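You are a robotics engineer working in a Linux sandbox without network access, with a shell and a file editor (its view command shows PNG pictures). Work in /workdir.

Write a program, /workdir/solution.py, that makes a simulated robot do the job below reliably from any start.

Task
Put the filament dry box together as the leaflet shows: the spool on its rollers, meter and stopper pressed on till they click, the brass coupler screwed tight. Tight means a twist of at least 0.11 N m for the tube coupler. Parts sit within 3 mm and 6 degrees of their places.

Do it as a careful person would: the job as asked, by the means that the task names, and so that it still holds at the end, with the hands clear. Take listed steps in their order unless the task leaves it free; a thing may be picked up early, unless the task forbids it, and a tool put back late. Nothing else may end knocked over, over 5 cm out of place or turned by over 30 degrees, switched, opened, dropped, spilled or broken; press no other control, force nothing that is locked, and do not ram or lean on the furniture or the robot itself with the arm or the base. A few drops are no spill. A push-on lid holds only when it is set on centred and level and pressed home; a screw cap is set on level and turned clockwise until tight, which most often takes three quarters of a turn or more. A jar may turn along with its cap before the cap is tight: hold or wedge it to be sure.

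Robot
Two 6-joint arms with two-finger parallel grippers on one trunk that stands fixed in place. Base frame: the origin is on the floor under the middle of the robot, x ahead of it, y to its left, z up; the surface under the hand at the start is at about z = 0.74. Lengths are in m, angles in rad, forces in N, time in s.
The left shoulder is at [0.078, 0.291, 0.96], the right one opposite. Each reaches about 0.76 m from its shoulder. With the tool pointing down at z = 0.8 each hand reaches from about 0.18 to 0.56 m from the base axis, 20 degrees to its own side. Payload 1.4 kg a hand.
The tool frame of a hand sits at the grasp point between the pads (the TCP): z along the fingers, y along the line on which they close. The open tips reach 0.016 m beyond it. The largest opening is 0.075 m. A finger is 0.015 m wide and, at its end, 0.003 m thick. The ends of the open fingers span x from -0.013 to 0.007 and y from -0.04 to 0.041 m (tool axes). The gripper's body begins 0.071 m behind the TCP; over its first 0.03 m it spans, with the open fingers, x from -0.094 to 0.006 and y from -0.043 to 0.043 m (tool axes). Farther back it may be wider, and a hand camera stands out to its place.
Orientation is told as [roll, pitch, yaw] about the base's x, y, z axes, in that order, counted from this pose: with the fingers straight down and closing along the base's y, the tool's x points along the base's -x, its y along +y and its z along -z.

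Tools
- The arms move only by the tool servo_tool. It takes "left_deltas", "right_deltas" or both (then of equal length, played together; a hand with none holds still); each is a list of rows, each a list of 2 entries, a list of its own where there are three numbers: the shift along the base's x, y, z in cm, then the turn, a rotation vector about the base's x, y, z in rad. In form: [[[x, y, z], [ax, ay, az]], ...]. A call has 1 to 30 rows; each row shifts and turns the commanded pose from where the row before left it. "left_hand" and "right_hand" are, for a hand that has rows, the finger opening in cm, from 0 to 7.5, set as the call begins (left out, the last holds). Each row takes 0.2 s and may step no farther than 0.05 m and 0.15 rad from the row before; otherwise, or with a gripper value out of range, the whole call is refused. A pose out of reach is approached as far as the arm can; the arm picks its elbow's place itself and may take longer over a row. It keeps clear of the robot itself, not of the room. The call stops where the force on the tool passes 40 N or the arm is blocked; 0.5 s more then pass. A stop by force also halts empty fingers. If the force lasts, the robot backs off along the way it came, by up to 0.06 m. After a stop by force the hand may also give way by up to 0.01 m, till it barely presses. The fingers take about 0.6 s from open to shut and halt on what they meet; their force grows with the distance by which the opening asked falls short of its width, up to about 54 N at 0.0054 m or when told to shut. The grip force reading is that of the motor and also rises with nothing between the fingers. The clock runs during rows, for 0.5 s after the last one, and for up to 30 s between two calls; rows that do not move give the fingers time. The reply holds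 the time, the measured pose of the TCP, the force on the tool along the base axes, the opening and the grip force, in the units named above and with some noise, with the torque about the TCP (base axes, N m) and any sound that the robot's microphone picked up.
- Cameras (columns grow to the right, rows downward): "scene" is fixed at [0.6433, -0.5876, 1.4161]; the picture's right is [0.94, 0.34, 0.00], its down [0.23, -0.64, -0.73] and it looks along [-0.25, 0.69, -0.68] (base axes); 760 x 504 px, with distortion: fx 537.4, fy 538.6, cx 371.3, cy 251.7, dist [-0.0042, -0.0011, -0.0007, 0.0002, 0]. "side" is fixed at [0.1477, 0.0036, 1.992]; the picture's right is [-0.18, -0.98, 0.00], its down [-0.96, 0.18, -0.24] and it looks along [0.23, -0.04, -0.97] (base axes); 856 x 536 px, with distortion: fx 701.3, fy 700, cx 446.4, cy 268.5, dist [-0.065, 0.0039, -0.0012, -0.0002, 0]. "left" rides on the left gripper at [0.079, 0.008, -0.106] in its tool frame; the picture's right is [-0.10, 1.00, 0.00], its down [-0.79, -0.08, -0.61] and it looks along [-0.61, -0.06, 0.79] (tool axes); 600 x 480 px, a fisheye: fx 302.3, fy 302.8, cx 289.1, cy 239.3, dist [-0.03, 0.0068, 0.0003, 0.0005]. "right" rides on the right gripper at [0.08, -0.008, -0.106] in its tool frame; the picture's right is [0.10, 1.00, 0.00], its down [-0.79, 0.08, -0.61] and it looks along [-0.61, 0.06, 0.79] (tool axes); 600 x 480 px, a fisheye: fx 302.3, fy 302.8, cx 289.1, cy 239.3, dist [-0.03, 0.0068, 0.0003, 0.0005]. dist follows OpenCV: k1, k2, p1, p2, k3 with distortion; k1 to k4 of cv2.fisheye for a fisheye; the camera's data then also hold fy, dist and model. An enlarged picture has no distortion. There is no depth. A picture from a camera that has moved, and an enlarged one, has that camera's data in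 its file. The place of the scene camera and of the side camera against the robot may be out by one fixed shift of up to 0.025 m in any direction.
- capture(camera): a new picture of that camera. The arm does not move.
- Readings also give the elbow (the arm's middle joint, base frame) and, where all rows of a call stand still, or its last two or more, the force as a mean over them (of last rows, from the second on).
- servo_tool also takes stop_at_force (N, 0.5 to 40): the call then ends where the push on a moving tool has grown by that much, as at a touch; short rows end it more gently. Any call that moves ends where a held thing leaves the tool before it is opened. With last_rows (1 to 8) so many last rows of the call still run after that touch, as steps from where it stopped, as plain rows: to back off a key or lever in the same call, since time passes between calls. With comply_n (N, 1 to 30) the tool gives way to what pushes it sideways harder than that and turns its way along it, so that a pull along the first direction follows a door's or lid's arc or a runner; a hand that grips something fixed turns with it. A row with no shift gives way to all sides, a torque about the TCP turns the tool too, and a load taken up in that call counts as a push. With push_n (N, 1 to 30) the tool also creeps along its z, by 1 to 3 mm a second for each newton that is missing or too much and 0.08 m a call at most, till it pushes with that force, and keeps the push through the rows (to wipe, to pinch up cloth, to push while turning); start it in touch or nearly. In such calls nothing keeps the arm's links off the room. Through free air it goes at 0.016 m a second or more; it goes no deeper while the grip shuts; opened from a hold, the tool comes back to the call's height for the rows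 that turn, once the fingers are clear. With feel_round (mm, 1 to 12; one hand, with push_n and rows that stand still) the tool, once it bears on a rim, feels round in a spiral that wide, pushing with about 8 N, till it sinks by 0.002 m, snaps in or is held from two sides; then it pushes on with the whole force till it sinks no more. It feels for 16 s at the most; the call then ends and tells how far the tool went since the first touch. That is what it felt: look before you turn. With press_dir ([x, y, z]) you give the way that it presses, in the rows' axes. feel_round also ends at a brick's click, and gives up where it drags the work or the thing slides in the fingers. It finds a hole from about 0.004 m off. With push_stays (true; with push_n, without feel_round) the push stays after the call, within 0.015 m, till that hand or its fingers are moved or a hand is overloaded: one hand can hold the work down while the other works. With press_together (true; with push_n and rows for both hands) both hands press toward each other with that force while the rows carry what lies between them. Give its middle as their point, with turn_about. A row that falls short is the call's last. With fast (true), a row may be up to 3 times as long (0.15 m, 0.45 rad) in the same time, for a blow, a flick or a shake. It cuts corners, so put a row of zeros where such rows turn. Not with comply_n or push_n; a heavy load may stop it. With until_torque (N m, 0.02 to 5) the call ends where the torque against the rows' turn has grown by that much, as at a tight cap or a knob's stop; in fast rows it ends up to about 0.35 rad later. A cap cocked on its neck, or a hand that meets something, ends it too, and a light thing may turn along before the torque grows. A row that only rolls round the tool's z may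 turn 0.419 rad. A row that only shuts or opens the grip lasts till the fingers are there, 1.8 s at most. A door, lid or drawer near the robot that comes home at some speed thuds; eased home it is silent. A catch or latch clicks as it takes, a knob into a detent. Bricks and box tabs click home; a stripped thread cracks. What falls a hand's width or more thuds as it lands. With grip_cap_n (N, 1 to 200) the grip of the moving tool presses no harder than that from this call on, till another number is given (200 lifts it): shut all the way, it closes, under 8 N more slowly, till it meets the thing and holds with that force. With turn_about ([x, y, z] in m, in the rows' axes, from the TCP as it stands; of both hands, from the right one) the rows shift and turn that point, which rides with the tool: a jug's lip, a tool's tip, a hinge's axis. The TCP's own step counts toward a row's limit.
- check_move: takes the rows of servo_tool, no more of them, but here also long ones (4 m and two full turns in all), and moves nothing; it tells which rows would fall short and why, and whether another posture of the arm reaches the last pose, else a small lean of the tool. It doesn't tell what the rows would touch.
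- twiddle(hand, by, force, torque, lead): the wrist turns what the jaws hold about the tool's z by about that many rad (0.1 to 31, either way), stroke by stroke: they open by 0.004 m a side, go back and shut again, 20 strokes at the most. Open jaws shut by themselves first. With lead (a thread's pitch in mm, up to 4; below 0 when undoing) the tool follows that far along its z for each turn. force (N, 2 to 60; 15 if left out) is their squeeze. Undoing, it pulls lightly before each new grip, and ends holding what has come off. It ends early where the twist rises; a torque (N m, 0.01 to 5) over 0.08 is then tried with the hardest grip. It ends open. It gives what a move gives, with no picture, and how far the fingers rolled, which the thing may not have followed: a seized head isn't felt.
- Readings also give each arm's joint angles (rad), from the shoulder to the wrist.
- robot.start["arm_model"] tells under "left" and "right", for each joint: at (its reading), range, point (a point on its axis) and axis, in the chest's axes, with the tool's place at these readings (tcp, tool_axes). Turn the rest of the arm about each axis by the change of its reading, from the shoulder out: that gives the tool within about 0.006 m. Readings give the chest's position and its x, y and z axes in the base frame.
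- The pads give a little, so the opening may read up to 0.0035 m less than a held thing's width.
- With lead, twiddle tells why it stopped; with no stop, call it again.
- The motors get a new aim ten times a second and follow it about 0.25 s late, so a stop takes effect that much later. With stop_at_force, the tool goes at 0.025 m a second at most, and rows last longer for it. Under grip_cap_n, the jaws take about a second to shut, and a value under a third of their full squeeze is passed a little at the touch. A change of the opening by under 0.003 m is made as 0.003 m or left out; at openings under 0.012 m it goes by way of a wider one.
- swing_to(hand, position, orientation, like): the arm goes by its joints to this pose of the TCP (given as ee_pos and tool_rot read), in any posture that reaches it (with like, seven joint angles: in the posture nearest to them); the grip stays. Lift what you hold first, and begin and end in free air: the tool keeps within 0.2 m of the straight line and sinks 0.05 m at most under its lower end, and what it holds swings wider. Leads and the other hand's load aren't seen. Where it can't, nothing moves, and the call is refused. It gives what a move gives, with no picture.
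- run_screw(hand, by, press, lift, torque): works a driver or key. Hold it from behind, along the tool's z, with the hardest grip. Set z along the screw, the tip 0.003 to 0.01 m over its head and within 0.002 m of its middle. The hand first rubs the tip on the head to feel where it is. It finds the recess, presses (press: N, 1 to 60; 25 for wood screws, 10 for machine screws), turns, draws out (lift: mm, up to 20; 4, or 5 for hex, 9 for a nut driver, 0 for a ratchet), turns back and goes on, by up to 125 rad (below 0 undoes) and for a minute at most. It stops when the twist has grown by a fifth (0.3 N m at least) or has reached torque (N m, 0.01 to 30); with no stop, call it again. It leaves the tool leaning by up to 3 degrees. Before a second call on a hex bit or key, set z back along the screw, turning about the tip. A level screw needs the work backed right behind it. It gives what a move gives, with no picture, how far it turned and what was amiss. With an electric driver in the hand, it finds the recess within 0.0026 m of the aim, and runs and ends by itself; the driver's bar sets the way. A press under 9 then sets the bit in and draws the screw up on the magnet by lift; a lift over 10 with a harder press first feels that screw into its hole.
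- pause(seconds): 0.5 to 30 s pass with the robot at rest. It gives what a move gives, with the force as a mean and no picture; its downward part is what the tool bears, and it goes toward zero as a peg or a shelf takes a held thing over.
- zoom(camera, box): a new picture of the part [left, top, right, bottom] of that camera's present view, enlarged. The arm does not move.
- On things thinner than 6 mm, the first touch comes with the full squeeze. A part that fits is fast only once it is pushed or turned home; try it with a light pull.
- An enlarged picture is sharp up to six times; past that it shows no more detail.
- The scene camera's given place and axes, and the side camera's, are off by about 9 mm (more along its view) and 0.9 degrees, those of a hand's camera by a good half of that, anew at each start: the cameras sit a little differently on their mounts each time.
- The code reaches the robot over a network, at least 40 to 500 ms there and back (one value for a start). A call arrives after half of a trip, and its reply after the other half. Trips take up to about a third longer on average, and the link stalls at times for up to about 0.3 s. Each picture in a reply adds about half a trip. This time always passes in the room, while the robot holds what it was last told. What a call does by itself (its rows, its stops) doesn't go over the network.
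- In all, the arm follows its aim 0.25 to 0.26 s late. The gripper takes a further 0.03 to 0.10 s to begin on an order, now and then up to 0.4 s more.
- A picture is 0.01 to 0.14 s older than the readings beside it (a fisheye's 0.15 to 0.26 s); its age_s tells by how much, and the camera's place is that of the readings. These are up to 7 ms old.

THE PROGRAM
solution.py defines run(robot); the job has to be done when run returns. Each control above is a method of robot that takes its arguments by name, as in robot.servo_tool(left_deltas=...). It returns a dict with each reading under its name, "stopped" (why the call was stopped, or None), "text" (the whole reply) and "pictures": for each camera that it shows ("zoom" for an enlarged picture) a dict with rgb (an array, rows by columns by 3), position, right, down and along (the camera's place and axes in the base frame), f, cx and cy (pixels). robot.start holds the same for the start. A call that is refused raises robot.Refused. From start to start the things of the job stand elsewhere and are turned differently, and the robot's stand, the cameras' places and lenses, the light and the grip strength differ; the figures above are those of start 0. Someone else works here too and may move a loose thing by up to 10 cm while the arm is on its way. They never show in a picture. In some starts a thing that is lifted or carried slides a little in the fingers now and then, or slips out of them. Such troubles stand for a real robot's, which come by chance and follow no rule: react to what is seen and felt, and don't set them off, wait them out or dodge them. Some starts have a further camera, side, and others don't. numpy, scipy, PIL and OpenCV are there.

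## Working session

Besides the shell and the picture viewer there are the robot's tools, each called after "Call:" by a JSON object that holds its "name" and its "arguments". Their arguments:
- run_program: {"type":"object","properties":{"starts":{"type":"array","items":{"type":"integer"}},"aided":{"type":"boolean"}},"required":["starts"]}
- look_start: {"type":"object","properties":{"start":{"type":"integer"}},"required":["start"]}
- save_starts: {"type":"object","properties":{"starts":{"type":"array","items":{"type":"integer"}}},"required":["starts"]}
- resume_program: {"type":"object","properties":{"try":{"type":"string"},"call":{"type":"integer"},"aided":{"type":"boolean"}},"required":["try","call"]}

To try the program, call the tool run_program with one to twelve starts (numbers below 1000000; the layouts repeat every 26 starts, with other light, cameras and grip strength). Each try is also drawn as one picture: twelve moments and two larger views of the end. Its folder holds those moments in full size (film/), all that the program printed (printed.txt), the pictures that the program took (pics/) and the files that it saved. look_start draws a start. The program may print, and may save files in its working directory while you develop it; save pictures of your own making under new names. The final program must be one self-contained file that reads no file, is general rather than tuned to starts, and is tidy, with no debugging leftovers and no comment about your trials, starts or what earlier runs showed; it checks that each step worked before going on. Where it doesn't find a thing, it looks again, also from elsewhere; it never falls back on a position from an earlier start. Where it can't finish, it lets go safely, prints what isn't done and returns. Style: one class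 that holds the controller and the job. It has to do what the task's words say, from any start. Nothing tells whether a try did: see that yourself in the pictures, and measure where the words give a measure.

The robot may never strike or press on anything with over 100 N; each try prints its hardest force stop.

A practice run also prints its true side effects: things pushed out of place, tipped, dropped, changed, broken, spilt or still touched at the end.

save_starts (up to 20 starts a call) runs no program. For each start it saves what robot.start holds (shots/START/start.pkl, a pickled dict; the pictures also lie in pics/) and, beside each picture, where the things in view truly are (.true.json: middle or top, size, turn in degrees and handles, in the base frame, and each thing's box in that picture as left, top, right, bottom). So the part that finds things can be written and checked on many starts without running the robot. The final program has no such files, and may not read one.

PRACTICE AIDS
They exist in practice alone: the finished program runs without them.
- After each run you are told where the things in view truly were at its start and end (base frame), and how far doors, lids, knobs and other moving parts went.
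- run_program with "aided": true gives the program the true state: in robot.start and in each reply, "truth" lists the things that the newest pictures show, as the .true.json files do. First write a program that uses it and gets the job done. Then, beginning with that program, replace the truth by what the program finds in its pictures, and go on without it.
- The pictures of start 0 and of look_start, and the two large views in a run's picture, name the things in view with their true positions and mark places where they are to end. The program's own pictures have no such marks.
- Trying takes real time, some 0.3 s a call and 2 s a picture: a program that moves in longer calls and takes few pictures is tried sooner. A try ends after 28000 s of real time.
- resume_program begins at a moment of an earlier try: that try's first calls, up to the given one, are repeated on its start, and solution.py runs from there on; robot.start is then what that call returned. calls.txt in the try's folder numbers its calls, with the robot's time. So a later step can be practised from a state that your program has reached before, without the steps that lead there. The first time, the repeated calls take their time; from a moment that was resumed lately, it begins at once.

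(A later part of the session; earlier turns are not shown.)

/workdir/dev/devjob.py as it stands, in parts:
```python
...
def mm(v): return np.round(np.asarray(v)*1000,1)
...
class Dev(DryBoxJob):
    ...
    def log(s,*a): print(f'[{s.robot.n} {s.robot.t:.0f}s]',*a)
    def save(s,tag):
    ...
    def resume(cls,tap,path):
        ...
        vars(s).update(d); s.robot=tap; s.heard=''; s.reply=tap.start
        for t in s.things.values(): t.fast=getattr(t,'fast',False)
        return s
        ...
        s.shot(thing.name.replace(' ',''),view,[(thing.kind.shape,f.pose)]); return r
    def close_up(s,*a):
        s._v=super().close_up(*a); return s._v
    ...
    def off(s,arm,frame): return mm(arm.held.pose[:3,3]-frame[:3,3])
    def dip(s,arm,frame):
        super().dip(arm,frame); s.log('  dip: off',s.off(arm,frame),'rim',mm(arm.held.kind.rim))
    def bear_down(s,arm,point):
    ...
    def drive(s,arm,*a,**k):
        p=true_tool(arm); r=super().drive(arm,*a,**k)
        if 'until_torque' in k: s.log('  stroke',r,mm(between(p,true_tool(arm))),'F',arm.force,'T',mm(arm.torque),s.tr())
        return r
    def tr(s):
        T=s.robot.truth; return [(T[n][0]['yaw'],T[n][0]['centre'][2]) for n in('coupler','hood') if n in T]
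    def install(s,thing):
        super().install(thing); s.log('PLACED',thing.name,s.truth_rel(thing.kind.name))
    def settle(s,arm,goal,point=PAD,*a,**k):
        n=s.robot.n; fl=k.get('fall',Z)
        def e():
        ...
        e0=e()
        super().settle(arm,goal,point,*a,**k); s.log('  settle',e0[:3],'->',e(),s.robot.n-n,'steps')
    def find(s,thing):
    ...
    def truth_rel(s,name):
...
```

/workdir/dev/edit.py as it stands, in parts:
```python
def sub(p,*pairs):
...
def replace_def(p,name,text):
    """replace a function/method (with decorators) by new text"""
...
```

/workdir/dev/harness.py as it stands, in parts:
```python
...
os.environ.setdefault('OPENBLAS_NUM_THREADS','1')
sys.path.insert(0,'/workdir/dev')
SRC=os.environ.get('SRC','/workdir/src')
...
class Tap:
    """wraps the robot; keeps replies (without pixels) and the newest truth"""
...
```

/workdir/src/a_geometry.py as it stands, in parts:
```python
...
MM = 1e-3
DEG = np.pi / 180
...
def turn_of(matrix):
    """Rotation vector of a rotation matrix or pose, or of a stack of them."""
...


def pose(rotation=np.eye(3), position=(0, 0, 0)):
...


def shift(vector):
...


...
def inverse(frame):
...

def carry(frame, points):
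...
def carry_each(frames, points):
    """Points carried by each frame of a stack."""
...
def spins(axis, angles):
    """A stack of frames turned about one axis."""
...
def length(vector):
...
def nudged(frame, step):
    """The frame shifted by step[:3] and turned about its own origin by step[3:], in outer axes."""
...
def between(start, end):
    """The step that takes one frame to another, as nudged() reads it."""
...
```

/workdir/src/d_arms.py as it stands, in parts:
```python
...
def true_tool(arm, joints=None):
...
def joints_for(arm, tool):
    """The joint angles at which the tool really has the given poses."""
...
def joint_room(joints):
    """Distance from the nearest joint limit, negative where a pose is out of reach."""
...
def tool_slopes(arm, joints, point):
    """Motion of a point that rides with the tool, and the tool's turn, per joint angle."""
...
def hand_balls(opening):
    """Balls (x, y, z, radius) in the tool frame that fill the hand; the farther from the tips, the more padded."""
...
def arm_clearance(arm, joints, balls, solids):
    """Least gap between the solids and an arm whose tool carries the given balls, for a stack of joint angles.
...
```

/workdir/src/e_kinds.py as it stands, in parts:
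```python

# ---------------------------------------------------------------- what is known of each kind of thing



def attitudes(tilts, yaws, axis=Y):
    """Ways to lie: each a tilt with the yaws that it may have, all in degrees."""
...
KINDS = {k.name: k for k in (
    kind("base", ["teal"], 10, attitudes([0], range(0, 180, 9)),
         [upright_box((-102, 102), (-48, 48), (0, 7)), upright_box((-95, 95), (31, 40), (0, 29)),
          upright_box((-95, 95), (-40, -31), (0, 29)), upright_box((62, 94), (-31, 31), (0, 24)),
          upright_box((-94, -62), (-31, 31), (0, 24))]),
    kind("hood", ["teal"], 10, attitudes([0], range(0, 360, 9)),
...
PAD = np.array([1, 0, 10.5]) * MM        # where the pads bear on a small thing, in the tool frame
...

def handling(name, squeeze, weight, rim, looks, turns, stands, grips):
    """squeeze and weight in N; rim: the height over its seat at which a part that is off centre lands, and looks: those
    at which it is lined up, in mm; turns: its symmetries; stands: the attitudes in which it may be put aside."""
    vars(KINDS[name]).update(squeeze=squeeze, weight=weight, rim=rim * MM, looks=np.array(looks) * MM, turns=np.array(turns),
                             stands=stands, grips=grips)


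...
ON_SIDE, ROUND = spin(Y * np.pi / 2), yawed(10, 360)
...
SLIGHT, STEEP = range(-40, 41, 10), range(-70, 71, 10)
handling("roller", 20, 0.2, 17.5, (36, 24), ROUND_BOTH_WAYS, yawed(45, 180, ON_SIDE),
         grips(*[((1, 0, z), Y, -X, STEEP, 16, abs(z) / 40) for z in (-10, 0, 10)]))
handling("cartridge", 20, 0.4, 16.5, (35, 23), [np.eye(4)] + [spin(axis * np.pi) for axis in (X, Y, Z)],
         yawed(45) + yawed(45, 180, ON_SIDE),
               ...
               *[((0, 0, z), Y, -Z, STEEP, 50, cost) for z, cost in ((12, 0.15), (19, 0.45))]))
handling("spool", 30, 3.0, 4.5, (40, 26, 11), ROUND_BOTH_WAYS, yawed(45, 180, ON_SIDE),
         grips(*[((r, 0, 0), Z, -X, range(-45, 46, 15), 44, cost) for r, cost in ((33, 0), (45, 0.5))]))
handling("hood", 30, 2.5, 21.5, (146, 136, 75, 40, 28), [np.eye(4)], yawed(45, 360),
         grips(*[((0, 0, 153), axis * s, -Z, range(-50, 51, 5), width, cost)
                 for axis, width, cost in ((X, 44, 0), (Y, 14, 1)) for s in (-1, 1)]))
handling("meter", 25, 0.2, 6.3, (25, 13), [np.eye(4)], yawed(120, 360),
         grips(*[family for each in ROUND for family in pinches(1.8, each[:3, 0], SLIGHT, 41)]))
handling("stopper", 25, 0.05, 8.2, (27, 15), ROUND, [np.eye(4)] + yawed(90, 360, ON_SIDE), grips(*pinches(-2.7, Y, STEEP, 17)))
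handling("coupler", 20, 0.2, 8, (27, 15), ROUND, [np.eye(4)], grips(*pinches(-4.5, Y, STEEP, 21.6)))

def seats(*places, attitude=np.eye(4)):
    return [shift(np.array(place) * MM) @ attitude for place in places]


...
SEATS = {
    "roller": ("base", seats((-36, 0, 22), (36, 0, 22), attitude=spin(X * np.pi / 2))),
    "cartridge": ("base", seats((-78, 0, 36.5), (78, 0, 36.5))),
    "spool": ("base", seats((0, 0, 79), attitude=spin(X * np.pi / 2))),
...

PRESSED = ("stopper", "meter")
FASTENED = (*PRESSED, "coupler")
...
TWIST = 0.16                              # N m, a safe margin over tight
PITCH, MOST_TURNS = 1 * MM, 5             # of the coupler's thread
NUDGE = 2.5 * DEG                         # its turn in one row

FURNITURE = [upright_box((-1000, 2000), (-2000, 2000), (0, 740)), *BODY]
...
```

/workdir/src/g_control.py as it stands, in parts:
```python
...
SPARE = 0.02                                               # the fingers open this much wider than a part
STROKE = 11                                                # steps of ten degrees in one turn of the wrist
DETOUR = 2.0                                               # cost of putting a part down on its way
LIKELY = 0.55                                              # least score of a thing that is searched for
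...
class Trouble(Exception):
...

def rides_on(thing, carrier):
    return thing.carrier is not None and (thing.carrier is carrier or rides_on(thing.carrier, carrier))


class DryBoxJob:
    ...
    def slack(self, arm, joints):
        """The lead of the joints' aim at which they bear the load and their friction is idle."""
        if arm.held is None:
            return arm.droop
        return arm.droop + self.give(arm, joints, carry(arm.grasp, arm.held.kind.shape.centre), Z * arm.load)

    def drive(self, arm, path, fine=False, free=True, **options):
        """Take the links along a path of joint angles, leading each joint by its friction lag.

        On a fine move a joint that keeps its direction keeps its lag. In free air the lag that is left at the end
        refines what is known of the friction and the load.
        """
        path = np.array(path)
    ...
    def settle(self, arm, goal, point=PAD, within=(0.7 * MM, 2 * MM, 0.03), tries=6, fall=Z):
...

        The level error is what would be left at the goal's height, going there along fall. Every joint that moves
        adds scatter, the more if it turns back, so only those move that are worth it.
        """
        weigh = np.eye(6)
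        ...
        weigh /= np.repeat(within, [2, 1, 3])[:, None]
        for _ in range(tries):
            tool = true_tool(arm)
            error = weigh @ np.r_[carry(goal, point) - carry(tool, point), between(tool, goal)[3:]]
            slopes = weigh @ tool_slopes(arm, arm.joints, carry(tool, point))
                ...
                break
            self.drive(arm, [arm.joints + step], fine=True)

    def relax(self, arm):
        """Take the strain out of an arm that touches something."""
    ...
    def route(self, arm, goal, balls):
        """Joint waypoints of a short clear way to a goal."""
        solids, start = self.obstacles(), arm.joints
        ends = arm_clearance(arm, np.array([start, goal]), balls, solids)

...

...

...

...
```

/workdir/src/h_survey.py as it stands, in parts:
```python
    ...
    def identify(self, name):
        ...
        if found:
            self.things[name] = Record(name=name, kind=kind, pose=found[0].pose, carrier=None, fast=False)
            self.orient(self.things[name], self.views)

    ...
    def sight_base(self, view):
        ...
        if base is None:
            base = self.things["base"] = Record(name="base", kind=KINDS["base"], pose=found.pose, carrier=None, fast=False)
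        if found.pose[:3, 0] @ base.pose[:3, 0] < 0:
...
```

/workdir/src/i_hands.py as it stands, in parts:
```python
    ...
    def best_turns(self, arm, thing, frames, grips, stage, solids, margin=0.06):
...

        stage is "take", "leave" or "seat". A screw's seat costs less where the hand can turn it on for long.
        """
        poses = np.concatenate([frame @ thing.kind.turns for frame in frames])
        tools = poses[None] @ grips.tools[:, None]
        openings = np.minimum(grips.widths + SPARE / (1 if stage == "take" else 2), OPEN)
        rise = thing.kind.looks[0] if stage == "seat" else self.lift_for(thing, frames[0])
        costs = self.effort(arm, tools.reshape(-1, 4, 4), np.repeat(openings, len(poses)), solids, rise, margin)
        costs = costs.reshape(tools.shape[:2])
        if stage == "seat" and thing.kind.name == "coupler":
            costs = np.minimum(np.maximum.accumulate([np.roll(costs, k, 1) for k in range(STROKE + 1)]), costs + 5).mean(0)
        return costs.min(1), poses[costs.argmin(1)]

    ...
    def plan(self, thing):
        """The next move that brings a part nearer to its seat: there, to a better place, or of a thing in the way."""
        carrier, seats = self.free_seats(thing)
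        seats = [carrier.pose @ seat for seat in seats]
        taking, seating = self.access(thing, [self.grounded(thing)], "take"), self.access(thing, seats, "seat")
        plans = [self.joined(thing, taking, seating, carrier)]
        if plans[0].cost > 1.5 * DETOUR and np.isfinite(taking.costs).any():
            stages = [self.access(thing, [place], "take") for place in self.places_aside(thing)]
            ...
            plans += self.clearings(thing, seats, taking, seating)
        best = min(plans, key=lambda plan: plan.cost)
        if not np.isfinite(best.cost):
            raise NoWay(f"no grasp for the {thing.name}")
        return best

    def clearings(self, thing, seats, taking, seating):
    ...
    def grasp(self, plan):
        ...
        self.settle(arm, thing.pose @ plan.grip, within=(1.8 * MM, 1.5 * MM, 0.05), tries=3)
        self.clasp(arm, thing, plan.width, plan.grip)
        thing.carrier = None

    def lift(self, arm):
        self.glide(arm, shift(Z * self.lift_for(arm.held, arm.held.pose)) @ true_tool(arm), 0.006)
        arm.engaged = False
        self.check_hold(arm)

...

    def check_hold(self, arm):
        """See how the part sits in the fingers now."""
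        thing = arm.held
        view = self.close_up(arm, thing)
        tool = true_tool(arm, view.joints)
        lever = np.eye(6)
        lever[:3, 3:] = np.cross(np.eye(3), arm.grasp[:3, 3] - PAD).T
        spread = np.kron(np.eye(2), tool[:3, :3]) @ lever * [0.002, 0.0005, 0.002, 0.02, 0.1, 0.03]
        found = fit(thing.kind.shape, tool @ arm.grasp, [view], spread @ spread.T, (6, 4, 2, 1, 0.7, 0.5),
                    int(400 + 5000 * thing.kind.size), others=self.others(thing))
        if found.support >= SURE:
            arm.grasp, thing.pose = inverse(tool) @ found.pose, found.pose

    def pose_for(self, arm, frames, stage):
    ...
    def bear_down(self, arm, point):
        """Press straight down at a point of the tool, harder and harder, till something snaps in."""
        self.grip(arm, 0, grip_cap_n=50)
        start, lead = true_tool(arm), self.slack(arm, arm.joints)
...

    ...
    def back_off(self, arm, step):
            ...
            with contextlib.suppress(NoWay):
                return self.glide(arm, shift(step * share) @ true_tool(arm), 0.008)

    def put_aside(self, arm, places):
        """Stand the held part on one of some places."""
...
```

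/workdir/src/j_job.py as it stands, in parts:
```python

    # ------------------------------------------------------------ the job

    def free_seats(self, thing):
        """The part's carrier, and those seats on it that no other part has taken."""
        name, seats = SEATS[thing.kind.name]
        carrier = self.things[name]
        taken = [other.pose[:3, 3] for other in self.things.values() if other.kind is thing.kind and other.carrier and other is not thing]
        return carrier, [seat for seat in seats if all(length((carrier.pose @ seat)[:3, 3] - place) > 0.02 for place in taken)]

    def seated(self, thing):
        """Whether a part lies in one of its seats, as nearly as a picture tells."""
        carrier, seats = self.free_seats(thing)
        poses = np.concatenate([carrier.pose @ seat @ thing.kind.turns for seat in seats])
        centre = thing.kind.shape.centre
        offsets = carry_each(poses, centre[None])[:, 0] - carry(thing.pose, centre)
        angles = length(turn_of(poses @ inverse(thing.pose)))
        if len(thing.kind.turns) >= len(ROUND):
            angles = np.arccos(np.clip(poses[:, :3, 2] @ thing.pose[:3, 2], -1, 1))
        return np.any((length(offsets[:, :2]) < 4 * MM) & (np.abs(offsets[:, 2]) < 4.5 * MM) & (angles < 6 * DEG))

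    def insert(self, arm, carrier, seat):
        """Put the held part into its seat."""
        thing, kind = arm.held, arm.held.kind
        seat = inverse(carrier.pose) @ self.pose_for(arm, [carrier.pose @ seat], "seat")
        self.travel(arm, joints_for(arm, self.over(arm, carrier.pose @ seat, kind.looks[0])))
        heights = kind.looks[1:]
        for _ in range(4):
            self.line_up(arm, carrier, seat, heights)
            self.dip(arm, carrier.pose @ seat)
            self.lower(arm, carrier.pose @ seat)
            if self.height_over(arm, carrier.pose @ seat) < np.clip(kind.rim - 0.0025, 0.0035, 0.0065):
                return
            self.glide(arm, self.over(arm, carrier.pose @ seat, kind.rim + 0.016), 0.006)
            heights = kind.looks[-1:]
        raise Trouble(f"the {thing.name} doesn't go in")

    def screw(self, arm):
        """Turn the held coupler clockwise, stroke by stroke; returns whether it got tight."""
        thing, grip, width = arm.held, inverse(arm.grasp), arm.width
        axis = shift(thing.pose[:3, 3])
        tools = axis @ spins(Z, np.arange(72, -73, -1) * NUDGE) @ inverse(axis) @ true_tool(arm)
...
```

```bash
cd /workdir; cp -r src bak/src_s8a
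cat dev/edit.py; cat > tmp/e1.py <<'E'
import sys; sys.path.insert(0,'/workdir/dev')
from edit import *
H,I,J,G,K=('src/h_survey.py','src/i_hands.py','src/j_job.py','src/g_control.py','src/e_kinds.py')
replace_def(H,'refit','''    def best_fit(self, thing, view, start, likely, possible):
        """Fit a thing's shape to a view; where it fits poorly, poses round about are tried as well.

        likely and possible are the errors of the pose to start from, each as six columns of small motions.
        """
        attempt = functools.partial(fit, thing.kind.shape, views=[view], count=int(400 + 5000 * thing.kind.size), others=self.others(thing))
        found = attempt(start, spread=likely @ likely.T, reaches=(6, 4, 2, 1, 0.7, 0.5))
        for bearing in np.arange(8) * 135 * DEG:
            if found.support < CLEAR and found.seen > GLIMPSE:
                step = possible @ np.r_[1.6 * np.cos(bearing), 1.6 * np.sin(bearing), self.random.normal(size=4) * [0.4, 1, 1, 1]]
                other = attempt(nudged(start, step), spread=possible @ possible.T, reaches=(9, 6, 4, 2, 1, 0.7))
                if other.support > 1.25 * found.support + 0.03 and other.seen > GLIMPSE:
                    found = other
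        return found

    def refit(self, thing, view, spread=(0.003, 0.04)):
        """Refine a thing's pose from one view; returns False if the view shows that it is not there."""
        wide = (0.005, min(0.1, 0.006 / thing.kind.size))
        found = self.best_fit(thing, view, thing.pose, np.diag(np.repeat(spread, 3)), np.diag(np.repeat(wide, 3)))
        if found.support >= SURE:
            self.shift_to(thing, found.pose)
        return found.support >= SURE or found.seen <= GLIMPSE
''')
sub(H,('Record(name=name, kind=kind, pose=found[0].pose, carrier=None, fast=False)','new_thing(name, found[0].pose)'),
      ('Record(name="base", kind=KINDS["base"], pose=found.pose, carrier=None, fast=False)','new_thing("base", found.pose)'))
sub(G,('''def rides_on(''','''def new_thing(name, frame):
    """carrier: the thing in whose seat it sits; fast: whether it is snapped or screwed home; turned: how far, so far."""
    return Record(name=name, kind=KINDS[name.split()[0]], pose=frame, carrier=None, fast=False, turned=0.0)


def is_home(thing):
    return thing.carrier is not None and (thing.fast or thing.kind.name not in FASTENED)


def rides_on('''),
 ('''        adds scatter, the more if it turns back, so only those move that are worth it.
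''','''        adds scatter, the more if it turns back, so only those move that are worth it. Returns whether any did.
'''),
 ('''        for _ in range(tries):
            tool = true_tool(arm)
            error''','''        for done in range(tries):
            tool = true_tool(arm)
            error'''),
 ('''                break
            self.drive(arm, [arm.joints + step], fine=True)
''','''                return done > 0
            self.drive(arm, [arm.joints + step], fine=True)
        return True
'''),
 ('''        solids, start = self.obstacles(), arm.joints
''','''        if joint_room(goal) < 0:
            raise NoWay(f"the {arm.name} arm doesn't reach there")
        solids, start = self.obstacles(), arm.joints
'''),
 ('STROKE = 11                                                # steps of ten degrees in one turn of the wrist\n',
  'STROKE = 22                                                # steps of ten degrees in a full stroke of the wrist\nATTEMPTS = 8                                               # for each part\n'))
sub(K,('''NUDGE = 2.5 * DEG                         # its turn in one row
''','''SNUG = 0.08                               # N m, from where the coupler is turned slowly
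BRISK, SLOW = 2.5 * DEG, 0.5 * DEG        # its turn in one row
HARD = 50                                 # N, the grip for pressing and screwing
'''),('PITCH, MOST_TURNS = 1 * MM, 5             # of the coupler','PITCH, MOST_TURNS = 1 * MM, 6             # of the coupler'),
 ('''kind of thing



''','''kind of thing

'''),
 ('''def handling(name, squeeze, weight, rim, looks, turns, stands, grips):
    """squeeze and weight in N; rim: the height over its seat at which a part that is off centre lands, and looks: those
    at which it is lined up, in mm; turns: its symmetries; stands: the attitudes in which it may be put aside."""
    vars(KINDS[name]).update(squeeze=squeeze, weight=weight, rim=rim * MM, looks=np.array(looks) * MM, turns=np.array(turns),
                             stands=stands, grips=grips)
''','''def handling(name, squeeze, weight, rim, looks, leeway, turns, stands, grips):
    """squeeze and weight in N; rim: the height over its seat at which a part that is off centre lands, and looks: those
    at which it is lined up, in mm; leeway: how far aside, up (mm) and turned (degrees) it may seem when it is seated;
    turns: its symmetries; stands: the attitudes in which it may be put aside."""
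    vars(KINDS[name]).update(squeeze=squeeze, weight=weight, rim=rim * MM, looks=np.array(looks) * MM,
                             leeway=np.multiply(leeway, [MM, MM, DEG]), turns=np.array(turns), stands=stands, grips=grips)
'''),
 ('(36, 24), ROUND_BOTH','(36, 24), (4, 4, 6), ROUND_BOTH'),('(35, 23), [np','(35, 23), (4, 5, 6), [np'),('(40, 26, 11), ROUND','(40, 26, 11), (2.8, 3.5, 3.5), ROUND'),
 ('(146, 136, 75, 40, 28), [np','(146, 136, 75, 40, 28), (4, 4, 2.5), [np'),('(25, 13), [np','(25, 13), (4, 3.8, 6), [np'),
 ('8.2, (27, 15), ROUND','8.2, (27, 15), (4, 4.5, 10), ROUND'),('8, (27, 15), ROUND, [np.eye(4)], grips','8, (27, 15), (4, 5.3, 10), ROUND, [np.eye(4)], grips'))

sub(I,('''        stage is "take", "leave" or "seat". A screw's seat costs less where the hand can turn it on for long.
''','''        stage is "take", "leave", "seat" or "fasten". A screw costs less to fasten where the hand can turn it on for long.
'''),
 ('''        rise = thing.kind.looks[0] if stage == "seat" else self.lift_for(thing, frames[0])
''','''        rise = {"seat": thing.kind.looks[0], "fasten": 0.005}.get(stage) or self.lift_for(thing, frames[0])
'''),
 ('''        if stage == "seat" and thing.kind.name == "coupler":
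            costs = np.minimum(np.maximum.accumulate([np.roll(costs, k, 1) for k in range(STROKE + 1)]), costs + 5).mean(0)
''','''        if stage == "fasten" and thing.kind.name not in PRESSED:
            steps = np.cumprod([np.isfinite(np.roll(costs, k, 1)) for k in range(1, STROKE + 1)], 0).sum(0)
            costs = np.where(steps > 1, costs + STROKE / np.maximum(steps, 1), np.inf)
'''),
 ('(1 if stage == "take" else 2)','(1 if stage in ("take", "fasten") else 2)'),
 ('''        carrier, seats = self.free_seats(thing)
        seats = [carrier.pose @ seat for seat in seats]
        taking, seating = self.access(thing, [self.grounded(thing)], "take"), self.access(thing, seats, "seat")
        plans = [self.joined(thing, taking, seating, carrier)]
''','''        carrier, seats = self.free_seats(thing)
        taking, seating = self.access(thing, [self.grounded(thing)], "take"), self.access(thing, seats, "seat")
        plans = [self.joined(thing, taking, seating, carrier)]
'''),
 ('''        best = min(plans, key=lambda plan: plan.cost)
        if not np.isfinite(best.cost):
            raise NoWay(f"no grasp for the {thing.name}")
        return best
''','''        return self.cheapest(plans)

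    def plan_in_seat(self, thing):
        """How to take hold of a seated part to fasten it."""
        gripping = self.access(thing, [thing.pose], "fasten")
        return self.cheapest([self.joined(thing, gripping, gripping, thing.carrier)])

    def cheapest(self, plans):
        best = min(plans, key=lambda plan: plan.cost)
        if not np.isfinite(best.cost):
            raise self.missing(plans[0].thing, "can't be grasped as it seems to lie")
        return best
'''),
 ('''        self.clasp(arm, thing, plan.width, plan.grip)
        thing.carrier = None

    def lift(self, arm):
        self.glide(arm, shift(Z * self.lift_for(arm.held, arm.held.pose)) @ true_tool(arm), 0.006)
''','''        self.clasp(arm, thing, plan.width, plan.grip)

    def lift(self, arm):
        self.back_off(arm, Z * self.lift_for(arm.held, arm.held.pose))
'''),
 ('true_tool(arm), 0.008)\n\n    def put_aside','true_tool(arm), 0.006)\n\n    def put_aside'),
 ('self.grip(arm, 0, grip_cap_n=50)','self.grip(arm, 0, grip_cap_n=HARD)'))
replace_def(I,'check_hold','''    def check_hold(self, arm):
        """See how the part sits in the fingers now: it can slide between the pads and swivel on them."""
        thing = arm.held
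        view = self.close_up(arm, thing)
        tool = true_tool(arm, view.joints)
        lever = np.eye(6)
        lever[:3, 3:] = np.cross(np.eye(3), arm.grasp[:3, 3] - PAD).T
        motions = (np.kron(np.eye(2), tool[:3, :3]) @ lever)[:, [0, 2, 1, 3, 4, 5]]
        found = self.best_fit(thing, view, tool @ arm.grasp, motions * [0.002, 0.002, 0.0005, 0.02, 0.1, 0.03],
                              motions * [0.003, 0.003, 0.0005, 0.02, 0.2, 0.03])
        if found.support >= SURE:
            arm.grasp, thing.pose = inverse(tool) @ found.pose, found.pose
''')
replace_def(I,'line_up','''    def compare(self, arm, carrier, seat):
        """Look at the held part and at its seat."""
        self.check_hold(arm)
        view = self.look_at(arm, (carrier.pose @ seat)[:3, 3], 0.05 + arm.held.kind.size / 3)
        if not self.refit(carrier, view, (0.002, 0.01)):
            raise self.missing(carrier)
''')
replace_def(I,'dip','''    def dip(self, arm, carrier, seat):
        """Line the held part up just over its seat's rim till the pictures show it so, and take it just under the rim.

        That last move is made by the shoulder alone, which keeps it on course.
        """
        rim = arm.held.kind.rim
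        for tolerance in np.array([0.7, 0.9, 0.9, 1.1, 1.3, 1.5]) * MM:
            self.compare(arm, carrier, seat)
            foot = self.foot_of(arm)
            fall = tool_slopes(arm, arm.joints, carry(true_tool(arm), foot))[:3, 1]
            hover = shift(fall / fall[2] * HOVER) @ self.over(arm, carrier.pose @ seat, rim)
            if not self.settle(arm, hover, foot, (tolerance, 2.5 * MM, 0.04), 3, fall):
                break
        step = (rim - 0.003 - self.height_over(arm, carrier.pose @ seat)) / fall[2]
        self.drive(arm, arm.joints + np.outer([0.5, 1], np.eye(6)[1] * step), fine=True, free=False)
''')
open(J,'w').write('''
    # ------------------------------------------------------------ the job

    def free_seats(self, thing):
        """The part's carrier, and the poses of those seats on it that no other part has taken."""
        name, seats = SEATS[thing.kind.name]
        carrier = self.things[name]
        taken = [other.pose[:3, 3] for other in self.things.values() if other.kind is thing.kind and other.carrier and other is not thing]
        return carrier, [seat for seat in carrier.pose @ seats if all(length(seat[:3, 3] - place) > 0.02 for place in taken)]

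    def misfit(self, thing):
        """How far a part is from the nearest of its free seats: aside, up or down, and turned."""
        poses = np.concatenate([seat @ thing.kind.turns for seat in self.free_seats(thing)[1]])
        centre = thing.kind.shape.centre
        offsets = carry_each(poses, centre[None])[:, 0] - carry(thing.pose, centre)
        angles = length(turn_of(poses @ inverse(thing.pose)))
        if len(thing.kind.turns) >= len(ROUND):
            angles = np.arccos(np.clip(poses[:, :3, 2] @ thing.pose[:3, 2], -1, 1))
        misfits = np.c_[length(offsets[:, :2]), np.abs(offsets[:, 2]), angles]
        return misfits[(misfits / thing.kind.leeway).max(1).argmin()]

    def judge(self, arm, thing):
        """Look at a part and its carrier together and note whether it is seated; returns False if it isn't seen."""
        carrier, view = self.free_seats(thing)[0], self.close_up(arm, thing, 0.03)
        self.refit(carrier, view, (0.002, 0.01))
        seen = self.refit(thing, view)
        leeway = thing.kind.leeway * (2.5 if thing.fast or thing.turned else 1)
        thing.carrier = carrier if (self.misfit(thing) < leeway).all() else None
        if thing.carrier is None:
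            thing.fast, thing.turned = False, 0.0
        return seen

    def inspect(self, parts):
        """Judge some parts from above, from a second place those that seem amiss; returns the ones not seen."""
        unseen, wanted = [], np.ones(len(parts))
        tops = np.array([[*thing.pose[:2, 3], carry(thing.pose, thing.kind.shape.corners)[:, 2].max() + 0.005] for thing in parts])
        for arm in sorted(self.arms, key=lambda arm: -arm.side * tops[:, 1].mean()):
            with contextlib.suppress(NoWay):
                self.choose(arm)
                self.vantage(arm, tops, wanted, (0.2, 0.3))
                unseen = [thing for thing, doubt in zip(parts, wanted) if doubt and not self.judge(arm, thing)]
                wanted = np.array([thing.carrier is None or thing in unseen for thing in parts], float)
            if not wanted.any():
                break
        return unseen

    def insert(self, arm, carrier, seat):
        """Put the held part into its seat."""
        thing, kind = arm.held, arm.held.kind
        seat = inverse(carrier.pose) @ self.pose_for(arm, [carrier.pose @ seat], "seat")
        self.travel(arm, joints_for(arm, self.over(arm, carrier.pose @ seat, kind.looks[0])))
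        for height in kind.looks[1:]:
            self.compare(arm, carrier, seat)
            arm.engaged = True
            self.glide(arm, self.over(arm, carrier.pose @ seat, height), 0.007)
        for _ in range(4):
            self.dip(arm, carrier, seat)
            self.lower(arm, carrier.pose @ seat)
            self.compare(arm, carrier, seat)
            if self.entered(thing):
                return
            self.glide(arm, self.over(arm, carrier.pose @ seat, kind.looks[-1] + 0.003), 0.006)
        raise Trouble(f"the {thing.name} doesn't go in")

    def entered(self, thing):
        """Whether a held part is so far in its seat that it can't miss it."""
        return (self.misfit(thing) < np.maximum(thing.kind.leeway, [5 * MM, min(0.6 * thing.kind.rim, 6.5 * MM), 10 * DEG])).all()

    def twist(self, arm, step, rows, torque):
        """Turn the held coupler clockwise by so much a row, as far as there is room; returns whether a torque stopped it."""
        thing, start = arm.held, true_tool(arm)
        axis, angles = shift(thing.pose[:3, 3]), np.arange(rows + 1) * step
        tools = axis @ spins(Z, -angles) @ inverse(axis) @ start
        tools[:, 2, 3] -= PITCH * angles / (2 * np.pi)
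        path = joints_for(arm, tools)
        free = joint_room(path) > 0.02
        free[free] = arm_clearance(arm, path[free], hand_balls(arm.width + SPARE / 2), self.obstacles()) > -0.003
        path = path[:1 + np.append(free[1:], False).argmin()]
        stopped = len(path) > 1 and self.drive(arm, path[1:] - path[0] + arm.joints, free=False, until_torque=torque)
        thing.turned += abs(between(start, true_tool(arm))[5]) / (2 * np.pi)
        return stopped

    def screw(self, arm):
        """Give the held coupler one stroke, slowly wherever it resists; returns whether it is tight."""
        self.grip(arm, 0, grip_cap_n=HARD)
        stops, turned = 0, None
        while stops < 2 and turned != arm.held.turned:
            turned = arm.held.turned
            stops = stops + 1 if self.twist(arm, SLOW, 28, TWIST) else 0
            if stops or self.twist(arm, BRISK, 68, SNUG):
                self.relax(arm)
            elif arm.held.turned < turned + 68 * BRISK / (2 * np.pi):
                break
        return stops == 2

    def advance(self, thing):
        """Make the next move toward a part's being home."""
        plan, self.heard = self.plan_in_seat(thing) if thing.carrier else self.plan(thing), ""
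        arm = plan.arm
        self.grasp(plan)
        if plan.carrier is self.board:
            self.lift(arm)
            return self.put_aside(arm, [self.board.pose @ plan.seat])
        if thing.carrier is None:
            self.lift(arm)
            self.insert(arm, plan.carrier, plan.seat)
        if thing.kind.name in FASTENED:
            thing.fast = self.bear_down(arm, self.foot_of(arm)) if thing.kind.name in PRESSED else self.screw(arm)
        self.release(arm)
        if not self.judge(arm, thing) and not (thing.fast or thing.turned):
            raise self.missing(thing, "did not stay where it was put")

    def free_hands(self):
        """Let go of a part that is in its seat, and put any other aside."""
        for arm in self.arms:
            if arm.held is not None and not (arm.held.carrier or self.entered(arm.held)):
                if arm.engaged:
                    self.lift(arm)
                self.put_aside(arm, self.places_aside(arm.held))
            elif arm.engaged or arm.held is not None:
                self.lost += [arm.held] * (arm.held is not None)
                self.release(arm)

    def clear_up(self):
        """Get the hands free and find what is lost."""
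        self.free_hands()
        while self.lost:
            thing = self.lost[0]
            self.find(thing)
            self.lost = [other for other in self.lost if other is not thing]
            if thing.kind.name in SEATS and (self.misfit(thing) < 3 * thing.kind.leeway).all():
                self.inspect([thing])
            else:
                thing.fast, thing.turned = False, 0.0

    def install(self, thing):
        """Work on a part till it is home; a stroke that gets the coupler on doesn't count as an attempt."""
        attempts = 0
        while self.lost or not is_home(thing):
            if attempts == ATTEMPTS or thing.turned > MOST_TURNS:
                raise Trouble(f"the {thing.name} could not be fitted")
            turned = thing.turned
            try:
                self.clear_up()
                if not is_home(thing):
                    self.advance(thing)
            except Trouble as trouble:
                print(f"Trying again: {trouble}.")
            attempts += thing.turned < turned + 0.04

    def assemble(self):
        """Take the leaflet's steps in their order, checking the parts of each before they are covered."""
        for names in STEPS:
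            parts = [self.things[name] for name in names]
            for _ in range(3):
                for thing in parts:
                    self.install(thing)
                self.lost += self.inspect(parts)
                if not self.lost and all(map(is_home, parts)):
                    break
            if not all(map(is_home, parts)):
                raise Trouble("a part doesn't stay in its seat")

    def withdraw(self):
        """Leave nothing in the hands, and take them clear."""
        with contextlib.suppress(Trouble):
            self.free_hands()
        for arm in self.arms:
            with contextlib.suppress(Trouble):
                if arm.held is not None:
                    self.lower(arm, self.board.pose)
                    self.release(arm)
            with contextlib.suppress(Trouble):
                self.park(arm)

    def run(self):
        try:
            self.survey()
            self.assemble()
        except Trouble as trouble:
            print(f"Giving up: {trouble}.")
        self.withdraw()
        undone = [name for name in PARTS if name not in self.things or not is_home(self.things[name])]
        print("Not done: " + ", ".join(undone) + "." if undone else "The dry box is put together.")


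def run(robot):
    DryBoxJob(robot).run()
''')
sub(K,('''PRESSED = (''','''PARTS = ("roller 1", "roller 2", "cartridge 1", "cartridge 2", "spool", "hood", "stopper", "meter", "coupler")
STEPS = (PARTS[:4], PARTS[2:5], PARTS[5:])      # parts that are checked together
PRESSED = ('''),
 ('''    return [shift(np.array(place) * MM) @ attitude for place in places]
''','''    return [shift(np.array(place) * MM) @ attitude for place in places]
'''))
E
python3 tmp/e1.py; sed -n 1,18p src/a_geometry.py; cat dev/harness.py | head -60
```

```text
def sub(p,*pairs):
    p='/workdir/src/'+p if '/' not in p else p
    s=open(p).read()
    for a,b in pairs:
        assert s.count(a)==1,(p,a,s.count(a)); s=s.replace(a,b)
    open(p,'w').write(s)
def replace_def(p,name,text):
    """replace a function/method (with decorators) by new text"""
    import re
    p='/workdir/src/'+p if '/' not in p else p
    L=open(p).read().split('\n'); i=[k for k,l in enumerate(L) if re.match(r'\s*def '+name+r'\(',l)]; assert len(i)==1,(name,i); i=i[0]
    ind=len(L[i])-len(L[i].lstrip()); j=i+1
    while j<len(L) and (not L[j].strip() or len(L[j])-len(L[j].lstrip())>ind): j+=1
    while not L[j-1].strip(): j-=1
    while L[i-1].strip().startswith('@'): i-=1
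    new=text.strip('\n').split('\n') if text.strip() else []
    if not new and i>0 and not L[i-1].strip(): i-=1
    open(p,'w').write('\n'.join(L[:i]+new+L[j:]))
"""Assemble the filament dry box as its leaflet shows, with two arms and their hand cameras."""
import contextlib
import functools
import itertools
from types import SimpleNamespace as Record

import cv2
import numpy as np
from scipy.spatial import ConvexHull
from scipy.spatial.transform import Rotation

MM = 1e-3
DEG = np.pi / 180
X, Y, Z = np.eye(3)
TABLE, BOARD = 0.74, 0.746      # heights of the table and of the board that the kit lies on


# ---------------------------------------------------------------- poses
"""dev harness: loads src/*.py, records replies, replays them"""
import sys,os,glob,pickle,time,traceback,shutil
os.environ.setdefault('OPENBLAS_NUM_THREADS','1')
sys.path.insert(0,'/workdir/dev')
SRC=os.environ.get('SRC','/workdir/src')
SOURCE=''.join(open(f).read() for f in sorted(glob.glob(SRC+'/[a-y]*.py')))
def load(text,name):
    open(name,'w').write(text); exec(compile(text,name,'exec'),globals())
load(SOURCE,os.path.abspath('loaded.py') if '/runs/' in os.getcwd() else '/workdir/tmp/loaded.py')
cv2.setNumThreads(1)
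np.set_printoptions(suppress=True,precision=1,linewidth=170)
NAMES={'roller base':'base','clear hood':'hood','sample spool':'spool','spool roller':'roller','desiccant cartridge':'cartridge','humidity meter':'meter','outlet stopper':'stopper','tube coupler':'coupler','dry box leaflet':'leaflet','shirt basket':'basket'}
class Tap:
    """wraps the robot; keeps replies (without pixels) and the newest truth"""
    def __init__(s,robot):
        s.r=robot; s.start=robot.start; s.Refused=robot.Refused; s.log=[]; s.truth={}; s.n=0; s.t=0; s.note(robot.start)
    def note(s,r):
        s.t=r.get('t',s.t); new={}
        for t in r.get('truth') or []:
            if t['name'] in NAMES: new.setdefault(NAMES[t['name']],[]).append(t)
        for k,v in new.items():
            if k in('roller','cartridge') and len(v)<2:
                v=v+sorted(s.truth.get(k,[]),key=lambda t:-length(np.subtract(t['centre'],v[0]['centre'])))[:1]
            s.truth[k]=v
    def __getattr__(s,name):
        def f(**k):
            s.n+=1
            try: r=getattr(s.r,name)(**k)
            except s.Refused as e: s.log.append((name,k,str(e))); raise
            c=dict(r)
            if 'pictures' in c: c['pictures']={a:{x:y for x,y in p.items() if x!='rgb'} for a,p in c['pictures'].items()}
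            s.log.append((name,k,c)); s.note(r); return r
        return f
    def save(s): pickle.dump(dict(start=dict(s.start),log=s.log),open('tape.pkl','wb'))
class Done(BaseException): pass
class Replay:
    class Refused(Exception): pass
    def __init__(s,folder,stop=10**9):
        d=pickle.load(open(folder+'/tape.pkl','rb')); s.start=d['start']; s.log=d['log']; s.i=0; s.folder=folder; s.stop=stop
        s.files=[f for f in sorted(glob.glob(folder+'/pics/*.png'),key=lambda f:int(os.path.basename(f).split('_')[0])) if not os.path.basename(f).startswith('000_')]
        s.files=s.files[-sum(len(r.get('pictures') or {}) for _,_,r in s.log if not isinstance(r,str)):]
    def __getattr__(s,name):
        def f(**k):
            if s.i>=min(len(s.log),s.stop): raise Done('end of tape')
            n,kk,r=s.log[s.i]; s.i+=1
            if n!=name: raise Done(f'diverged at {s.i}: {name} vs {n}')
            if isinstance(r,str): raise s.Refused(r)
            r=dict(r)
            if r.get('pictures'): r['pictures']={a:{**p,'rgb':cv2.imread(s.files.pop(0))[...,::-1].copy()} for a,p in r['pictures'].items()}
            return r
        return f
def centre_of(thing,frame=None):
    frame=thing.pose if frame is None else frame
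    return carry(frame,thing.kind.shape.centre)
def overlay(view,items,k=1,crop=False):
    im=np.clip(view.rgb.astype(np.float32)*170/np.exp(view.tone[1]),0,255).astype(np.uint8)
    im=cv2.resize(im,None,fx=k,fy=k,interpolation=cv2.INTER_CUBIC); allp=[]
    for n,(model,frame) in enumerate(items):
        pixel=length(carry(frame,model.centre)-view.pose[:3,3])/view.lens['f']
        e=visible_edges(model,frame,view,max(.3*MM,pixel*.5),int(np.clip(length(model.high-model.low)/pixel*k*1.2,60,900)),[it for j,it in enumerate(items) if j!=n])
```

```bash
cd /workdir; cat > tmp/e2.py <<'E'
import sys; sys.path.insert(0,'/workdir/dev')
from edit import *
H,I,J,G,K=('src/h_survey.py','src/i_hands.py','src/j_job.py','src/g_control.py','src/e_kinds.py')
replace_def(J,'judge','''    def rate(self, thing):
        """Note whether a part is seated; one that has snapped in or taken its thread is given more leeway."""
        if (self.misfit(thing) < thing.kind.leeway * (2.5 if thing.fast or thing.turned else 1)).all():
            thing.carrier = self.free_seats(thing)[0]
        else:
            thing.carrier, thing.fast, thing.turned = None, False, 0.0

    def judge(self, arm, thing):
        """Rate a part from a picture of it and its carrier together; returns False if it isn't seen there."""
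        view = self.close_up(arm, thing, 0.03)
        self.refit(self.free_seats(thing)[0], view, (0.002, 0.01))
        seen = self.refit(thing, view)
        self.rate(thing)
        return seen
''')
sub(J,('''        path = path[:1 + np.append(free[1:], False).argmin()]
        stopped = len(path) > 1 and self.drive(arm, path[1:] - path[0] + arm.joints, free=False, until_torque=torque)
        thing.turned += abs(between(start, true_tool(arm))[5]) / (2 * np.pi)
''','''        path = path[:1 + np.append(free[1:], False).argmin()] - path[0] + arm.joints
        stopped = len(path) > 1 and self.drive(arm, path[1:], free=False, until_torque=torque)
        thing.turned += angles[length(path - arm.joints).argmin()] / (2 * np.pi)
'''),
('''        stops, turned = 0, None
        while stops < 2 and turned != arm.held.turned:
            turned = arm.held.turned
            stops = stops + 1 if self.twist(arm, SLOW, 28, TWIST) else 0
            if stops or self.twist(arm, BRISK, 68, SNUG):
                self.relax(arm)
            elif arm.held.turned < turned + 68 * BRISK / (2 * np.pi):
                break
        return stops == 2
''','''        stops = 0
        while stops < 2:
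            stops = stops + 1 if self.twist(arm, SLOW, 28, TWIST) else 0
            if not stops and not self.twist(arm, BRISK, 100, SNUG):
                return False
            self.relax(arm)
        return True

    def leave(self, arm):
        """Let go of a part in its seat, and see how it lies."""
        thing = arm.held
        self.release(arm)
        if not self.judge(arm, thing) and not (thing.fast or thing.turned):
            raise self.missing(thing, "did not stay where it was put")
'''),
('''        self.release(arm)
        if not self.judge(arm, thing) and not (thing.fast or thing.turned):
            raise self.missing(thing, "did not stay where it was put")

    def free_hands''','''        self.leave(arm)

    def free_hands'''),
('''            if arm.held is not None and not (arm.held.carrier or self.entered(arm.held)):
                if arm.engaged:
                    self.lift(arm)
                self.put_aside(arm, self.places_aside(arm.held))
            elif arm.engaged or arm.held is not None:
                self.lost += [arm.held] * (arm.held is not None)
                self.release(arm)
''','''            if arm.held is None:
                if arm.engaged:
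                    self.release(arm)
            elif arm.held.carrier or self.entered(arm.held):
                self.leave(arm)
            else:
                if arm.engaged:
                    self.lift(arm)
                self.put_aside(arm, self.places_aside(arm.held))
'''),
('''            if thing.kind.name in SEATS and (self.misfit(thing) < 3 * thing.kind.leeway).all():
                self.inspect([thing])
            else:
                thing.fast, thing.turned = False, 0.0
''','''            if thing.kind.name in SEATS:
                if (self.misfit(thing) < 3 * thing.kind.leeway).all():
                    self.inspect([thing])
                self.rate(thing)
'''),
('self.lower(arm, self.board.pose)','self.lower(arm, shift(Z * (TABLE - arm.held.pose[2, 3])) @ arm.held.pose)'))
D='dev/devjob.py'
sub(D,("for t in s.things.values(): t.fast=getattr(t,'fast',False)","for t in s.things.values(): t.fast=getattr(t,'fast',False); t.turned=getattr(t,'turned',0.)"),
("    def close_up(s,*a):","    def best_fit(s,*a):\n        LAST[0]=r=super().best_fit(*a); return r\n    def rate(s,thing):\n        super().rate(thing); m=s.misfit(thing); s.log('  rate',thing.name,mm(m[:2]),f'{m[2]/DEG:.1f}deg',thing.carrier is not None,thing.fast,f'{thing.turned:.2f}')\n    def entered(s,thing):\n        r=super().entered(thing); m=s.misfit(thing); s.log('  entered',r,mm(m[:2]),f'{m[2]/DEG:.1f}deg',s.truth_rel(thing.kind.name)); return r\n    def inspect(s,parts):\n        s.log('INSPECT',[p.name for p in parts]); return super().inspect(parts)\n    def close_up(s,*a):"),
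("""    def dip(s,arm,frame):
        super().dip(arm,frame); s.log('  dip: off',s.off(arm,frame),""","""    def dip(s,arm,carrier,seat):
        super().dip(arm,carrier,seat); s.log('  dip: off',s.off(arm,carrier.pose@seat),"""),
("super().settle(arm,goal,point,*a,**k); s.log('  settle',e0[:3],'->',e(),s.robot.n-n,'steps')","r=super().settle(arm,goal,point,*a,**k); s.log('  settle',e0[:3],'->',e(),s.robot.n-n,'steps'); return r"),
("fl=k.get('fall',Z)","fl=k.get('fall',a[2] if len(a)>2 else Z)"),
("s.log('  stroke',r,mm(between(p,true_tool(arm))),","s.log('  stroke',k['until_torque'],r,len(a[0]),mm(between(p,true_tool(arm))),"),
("""    def install(s,thing):
        super().install(thing); s.log(""","""    def install(s,thing):
        if is_home(thing) and not s.lost: return
        super().install(thing); s.log("""))
E
python3 tmp/e2.py; cat > solution.py <<'E'
import sys; sys.path.insert(0,'/workdir/dev')
from devjob import *
class X(Dev):
    def survey(s):
        super().survey(); s.save('survey')
    def screw(s,arm):
        r=super().screw(arm)
        if r:
            s.log('PROBE')
            axis=shift(arm.held.pose[:3,3]); T=true_tool(arm); q=arm.joints; c=arm.command
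            for k in range(1,9):
                goal=c+joints_for(arm,axis@spin(-Z*k*0.012)@inverse(axis)@T)-joints_for(arm,T)
                s.send(arm,[goal]*3); s.log('  probe',k*12,'turned',mm(between(T,true_tool(arm))[5]),'T',mm(arm.torque).round(),s.tr())
                if 'crack' in s.heard: break
        return r
def run(robot):
    sys.stdout=open('log.txt','w',buffering=1)
    job=X(Tap(robot))
    try: job.run()
    except Exception: traceback.print_exc(file=sys.stdout)
    finally: job.robot.save(); job.save('end')
E
cp solution.py bak/sol_probe2.py; cat dev/off.py tmp/p2.py; timeout 500 python3 tmp/p2.py 22 2>&1 | tail -15
```

```text
"""offline jobs from saved survey states"""
from devjob import *
class NoRobot: n=0; t=0; truth={}; start={}
def offline(s):
    r=NoRobot(); r.truth={}; return Dev.resume(r,f'/workdir/states/{s}.pkl' if not str(s).endswith('pkl') else s)
import sys; sys.path.insert(0,'/workdir/dev')
from off import *
for s in sys.argv[1:]:
    job=offline(s); line=f'{s:>2} '; t0=time.process_time(); job.orient(job.things['meter'],job.views)
    for n in ("roller 1","roller 2","cartridge 1","cartridge 2","spool","hood","stopper","meter","coupler"):
        th=job.things[n]; line+='| '+n[:3]+' '
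        for k in range(5):
            try: p=job.plan(th)
            except Trouble:
                c,ss=job.free_seats(th); line+=f'NONE({np.isfinite(job.access(th,[job.grounded(th)],"take").costs).sum()},{np.isfinite(job.access(th,[c.pose@x for x in ss],"seat").costs).sum()}) '; th.pose=c.pose@ss[0]; th.carrier=c; break
            a=p.thing.pose@p.grip; line+=('' if p.thing is th else p.thing.name[:3]+':')+f'{p.arm.name[0]}{p.cost:.1f}/{np.arccos(-a[2,2])/DEG:.0f} '
            p.thing.pose=p.carrier.pose@p.seat
            if p.carrier is not job.board: th.carrier=p.carrier; break
    print(line,round(time.process_time()-t0),flush=True)
22 | rol r0.2/4 | rol r0.9/31 | car r0.2/1 | car r0.3/20 | spo r0.0/3 | hoo r1.5/30 | sto r0.3/11 | met r0.2/2 | cou r0.7/18  1
```

Call:
{"name": "run_program", "arguments": {"starts": [5,12], "aided": true}}

```text
start 5: the program ran to its end; ended at 644 s after 393 calls; force stops 0; side effects: none; picture: runs/025_start5/film.png
truly, at the start (base frame, m): roller base middle [0.456, 0.033, 0.76], turned 12.0 degrees; spool roller middle [0.299, -0.294, 0.754], turned 42.0 degrees; desiccant cartridge middle [0.311, -0.078, 0.775], turned -109.0 degrees; spool roller middle [0.334, -0.226, 0.759], turned -88.0 degrees; desiccant cartridge middle [0.523, -0.09, 0.775], turned 101.0 degrees; sample spool middle [0.439, -0.247, 0.806], turned 125.0 degrees; clear hood middle [0.417, 0.233, 0.829], turned -19.0 degrees; humidity meter middle [0.282, 0.007, 0.754], turned 152.0 degrees; outlet stopper middle [0.282, 0.263, 0.754], turned -129.0 degrees; tube coupler middle [0.365, 0.121, 0.755], turned 14.0 degrees; roller rest middle [0.333, -0.195, 0.752], turned -88.0 degrees; dry box kit board middle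 [0.401, 0.003, 0.743], turned -88.0 degrees; spool cradle middle [0.489, -0.194, 0.753], turned -88.0 degrees; folded blue t-shirt middle [0.405, 0.445, 0.771], turned -89.0 degrees; folded blue t-shirt middle [0.415, 0.45, 0.75], turned -91.0 degrees
truly, at the end (base frame, m): roller base middle [0.462, 0.036, 0.76], turned 11.0 degrees; spool roller middle [0.426, 0.03, 0.768], turned -169.0 degrees; desiccant cartridge middle [0.386, 0.021, 0.783], turned -168.0 degrees; spool roller middle [0.497, 0.044, 0.768], turned 11.0 degrees; desiccant cartridge middle [0.539, 0.051, 0.783], turned -169.0 degrees; sample spool middle [0.475, -0.032, 0.787], turned 157.0 degrees; clear hood middle [0.406, -0.177, 0.838], turned 174.0 degrees; humidity meter middle [0.282, 0.007, 0.754], turned 152.0 degrees; outlet stopper middle [0.283, 0.263, 0.754], turned -129.0 degrees; tube coupler middle [0.366, 0.121, 0.755], turned 14.0 degrees; folded blue t-shirt middle [0.405, 0.445, 0.771], turned -89.0 degrees; folded blue t-shirt middle [0.415, 0.45, 0.75], turned -91.0 degrees; blue t-shirt middle [0.438, -0.499, 0.777], its own corners (two of the hem, then the upper outer ends) [[0.414, -0.528, 0.745], [0.425, -0.469, 0.745], [0.408, -0.41, 0.745], [0.484, -0.545, 0.745]], the middle of its top edge [0.452, -0.472, 0.804], 19% lying open; shirt basket middle [0.43, -0.49, 0.77], turned -90.0 degrees; roller rest middle [0.331, -0.207, 0.752], turned -81.0 degrees

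start 12: the program ran to its end; ended at 1072 s after 509 calls; force stops 0; side effects: none; picture: runs/025_start12/film.png
truly, at the start (base frame, m): roller base middle [0.384, -0.154, 0.76], turned -63.0 degrees; spool roller middle [0.33, -0.308, 0.759], turned -91.0 degrees; desiccant cartridge middle [0.55, -0.089, 0.775], turned 145.0 degrees; spool roller middle [0.385, -0.434, 0.753], turned -19.0 degrees; desiccant cartridge middle [0.27, -0.424, 0.775], turned -129.0 degrees; sample spool middle [0.485, -0.345, 0.809], turned -91.0 degrees; clear hood middle [0.438, 0.061, 0.829], turned -1.0 degrees; humidity meter middle [0.252, -0.218, 0.753], turned 82.0 degrees; outlet stopper middle [0.547, -0.201, 0.754], turned -154.0 degrees; tube coupler middle [0.295, -0.011, 0.755], turned 180.0 degrees; roller rest middle [0.33, -0.337, 0.752], turned -91.0 degrees; dry box kit board middle [0.409, -0.144, 0.743], turned -91.0 degrees; spool cradle middle [0.485, -0.345, 0.753], turned -91.0 degrees; folded blue t-shirt middle [0.405, 0.295, 0.771], turned -89.0 degrees; folded blue t-shirt middle [0.415, 0.299, 0.75], turned -91.0 degrees; blue t-shirt middle [0.438, -0.649, 0.777], its own corners (two of the hem, then the upper outer ends) [[0.414, -0.678, 0.745], [0.425, -0.619, 0.745], [0.408, -0.56, 0.745], [0.484, -0.695, 0.745]], the middle of its top edge [0.452, -0.622, 0.804], 19% lying open
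truly, at the end (base frame, m): roller base middle [0.385, -0.154, 0.76], turned -63.0 degrees; spool roller middle [0.368, -0.122, 0.768], turned -63.0 degrees; desiccant cartridge middle [0.351, -0.085, 0.783], turned 116.0 degrees; spool roller middle [0.402, -0.186, 0.768], turned 117.0 degrees; desiccant cartridge middle [0.42, -0.224, 0.783], turned -64.0 degrees; sample spool middle [0.385, -0.154, 0.825], turned 117.0 degrees; clear hood middle [0.385, -0.154, 0.837], turned -64.0 degrees; humidity meter middle [0.358, -0.099, 0.905], turned -62.0 degrees; outlet stopper middle [0.385, -0.205, 0.905], turned -51.0 degrees; tube coupler middle [0.433, -0.216, 0.906], turned 120.0 degrees; roller rest middle [0.33, -0.339, 0.752], turned -91.0 degrees; blue t-shirt middle [0.438, -0.649, 0.777], its own corners (two of the hem, then the upper outer ends) [[0.414, -0.678, 0.745], [0.425, -0.619, 0.745], [0.408, -0.56, 0.745], [0.484, -0.695, 0.745]], the middle of its top edge [0.452, -0.622, 0.804], 19% lying open; shirt basket middle [0.43, -0.64, 0.77], turned -90.0 degrees; folded blue t-shirt middle [0.405, 0.295, 0.771], turned -89.0 degrees; folded blue t-shirt middle [0.415, 0.299, 0.75], turned -91.0 degrees; spool cradle middle [0.485, -0.345, 0.753], turned -91.0 degrees
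```

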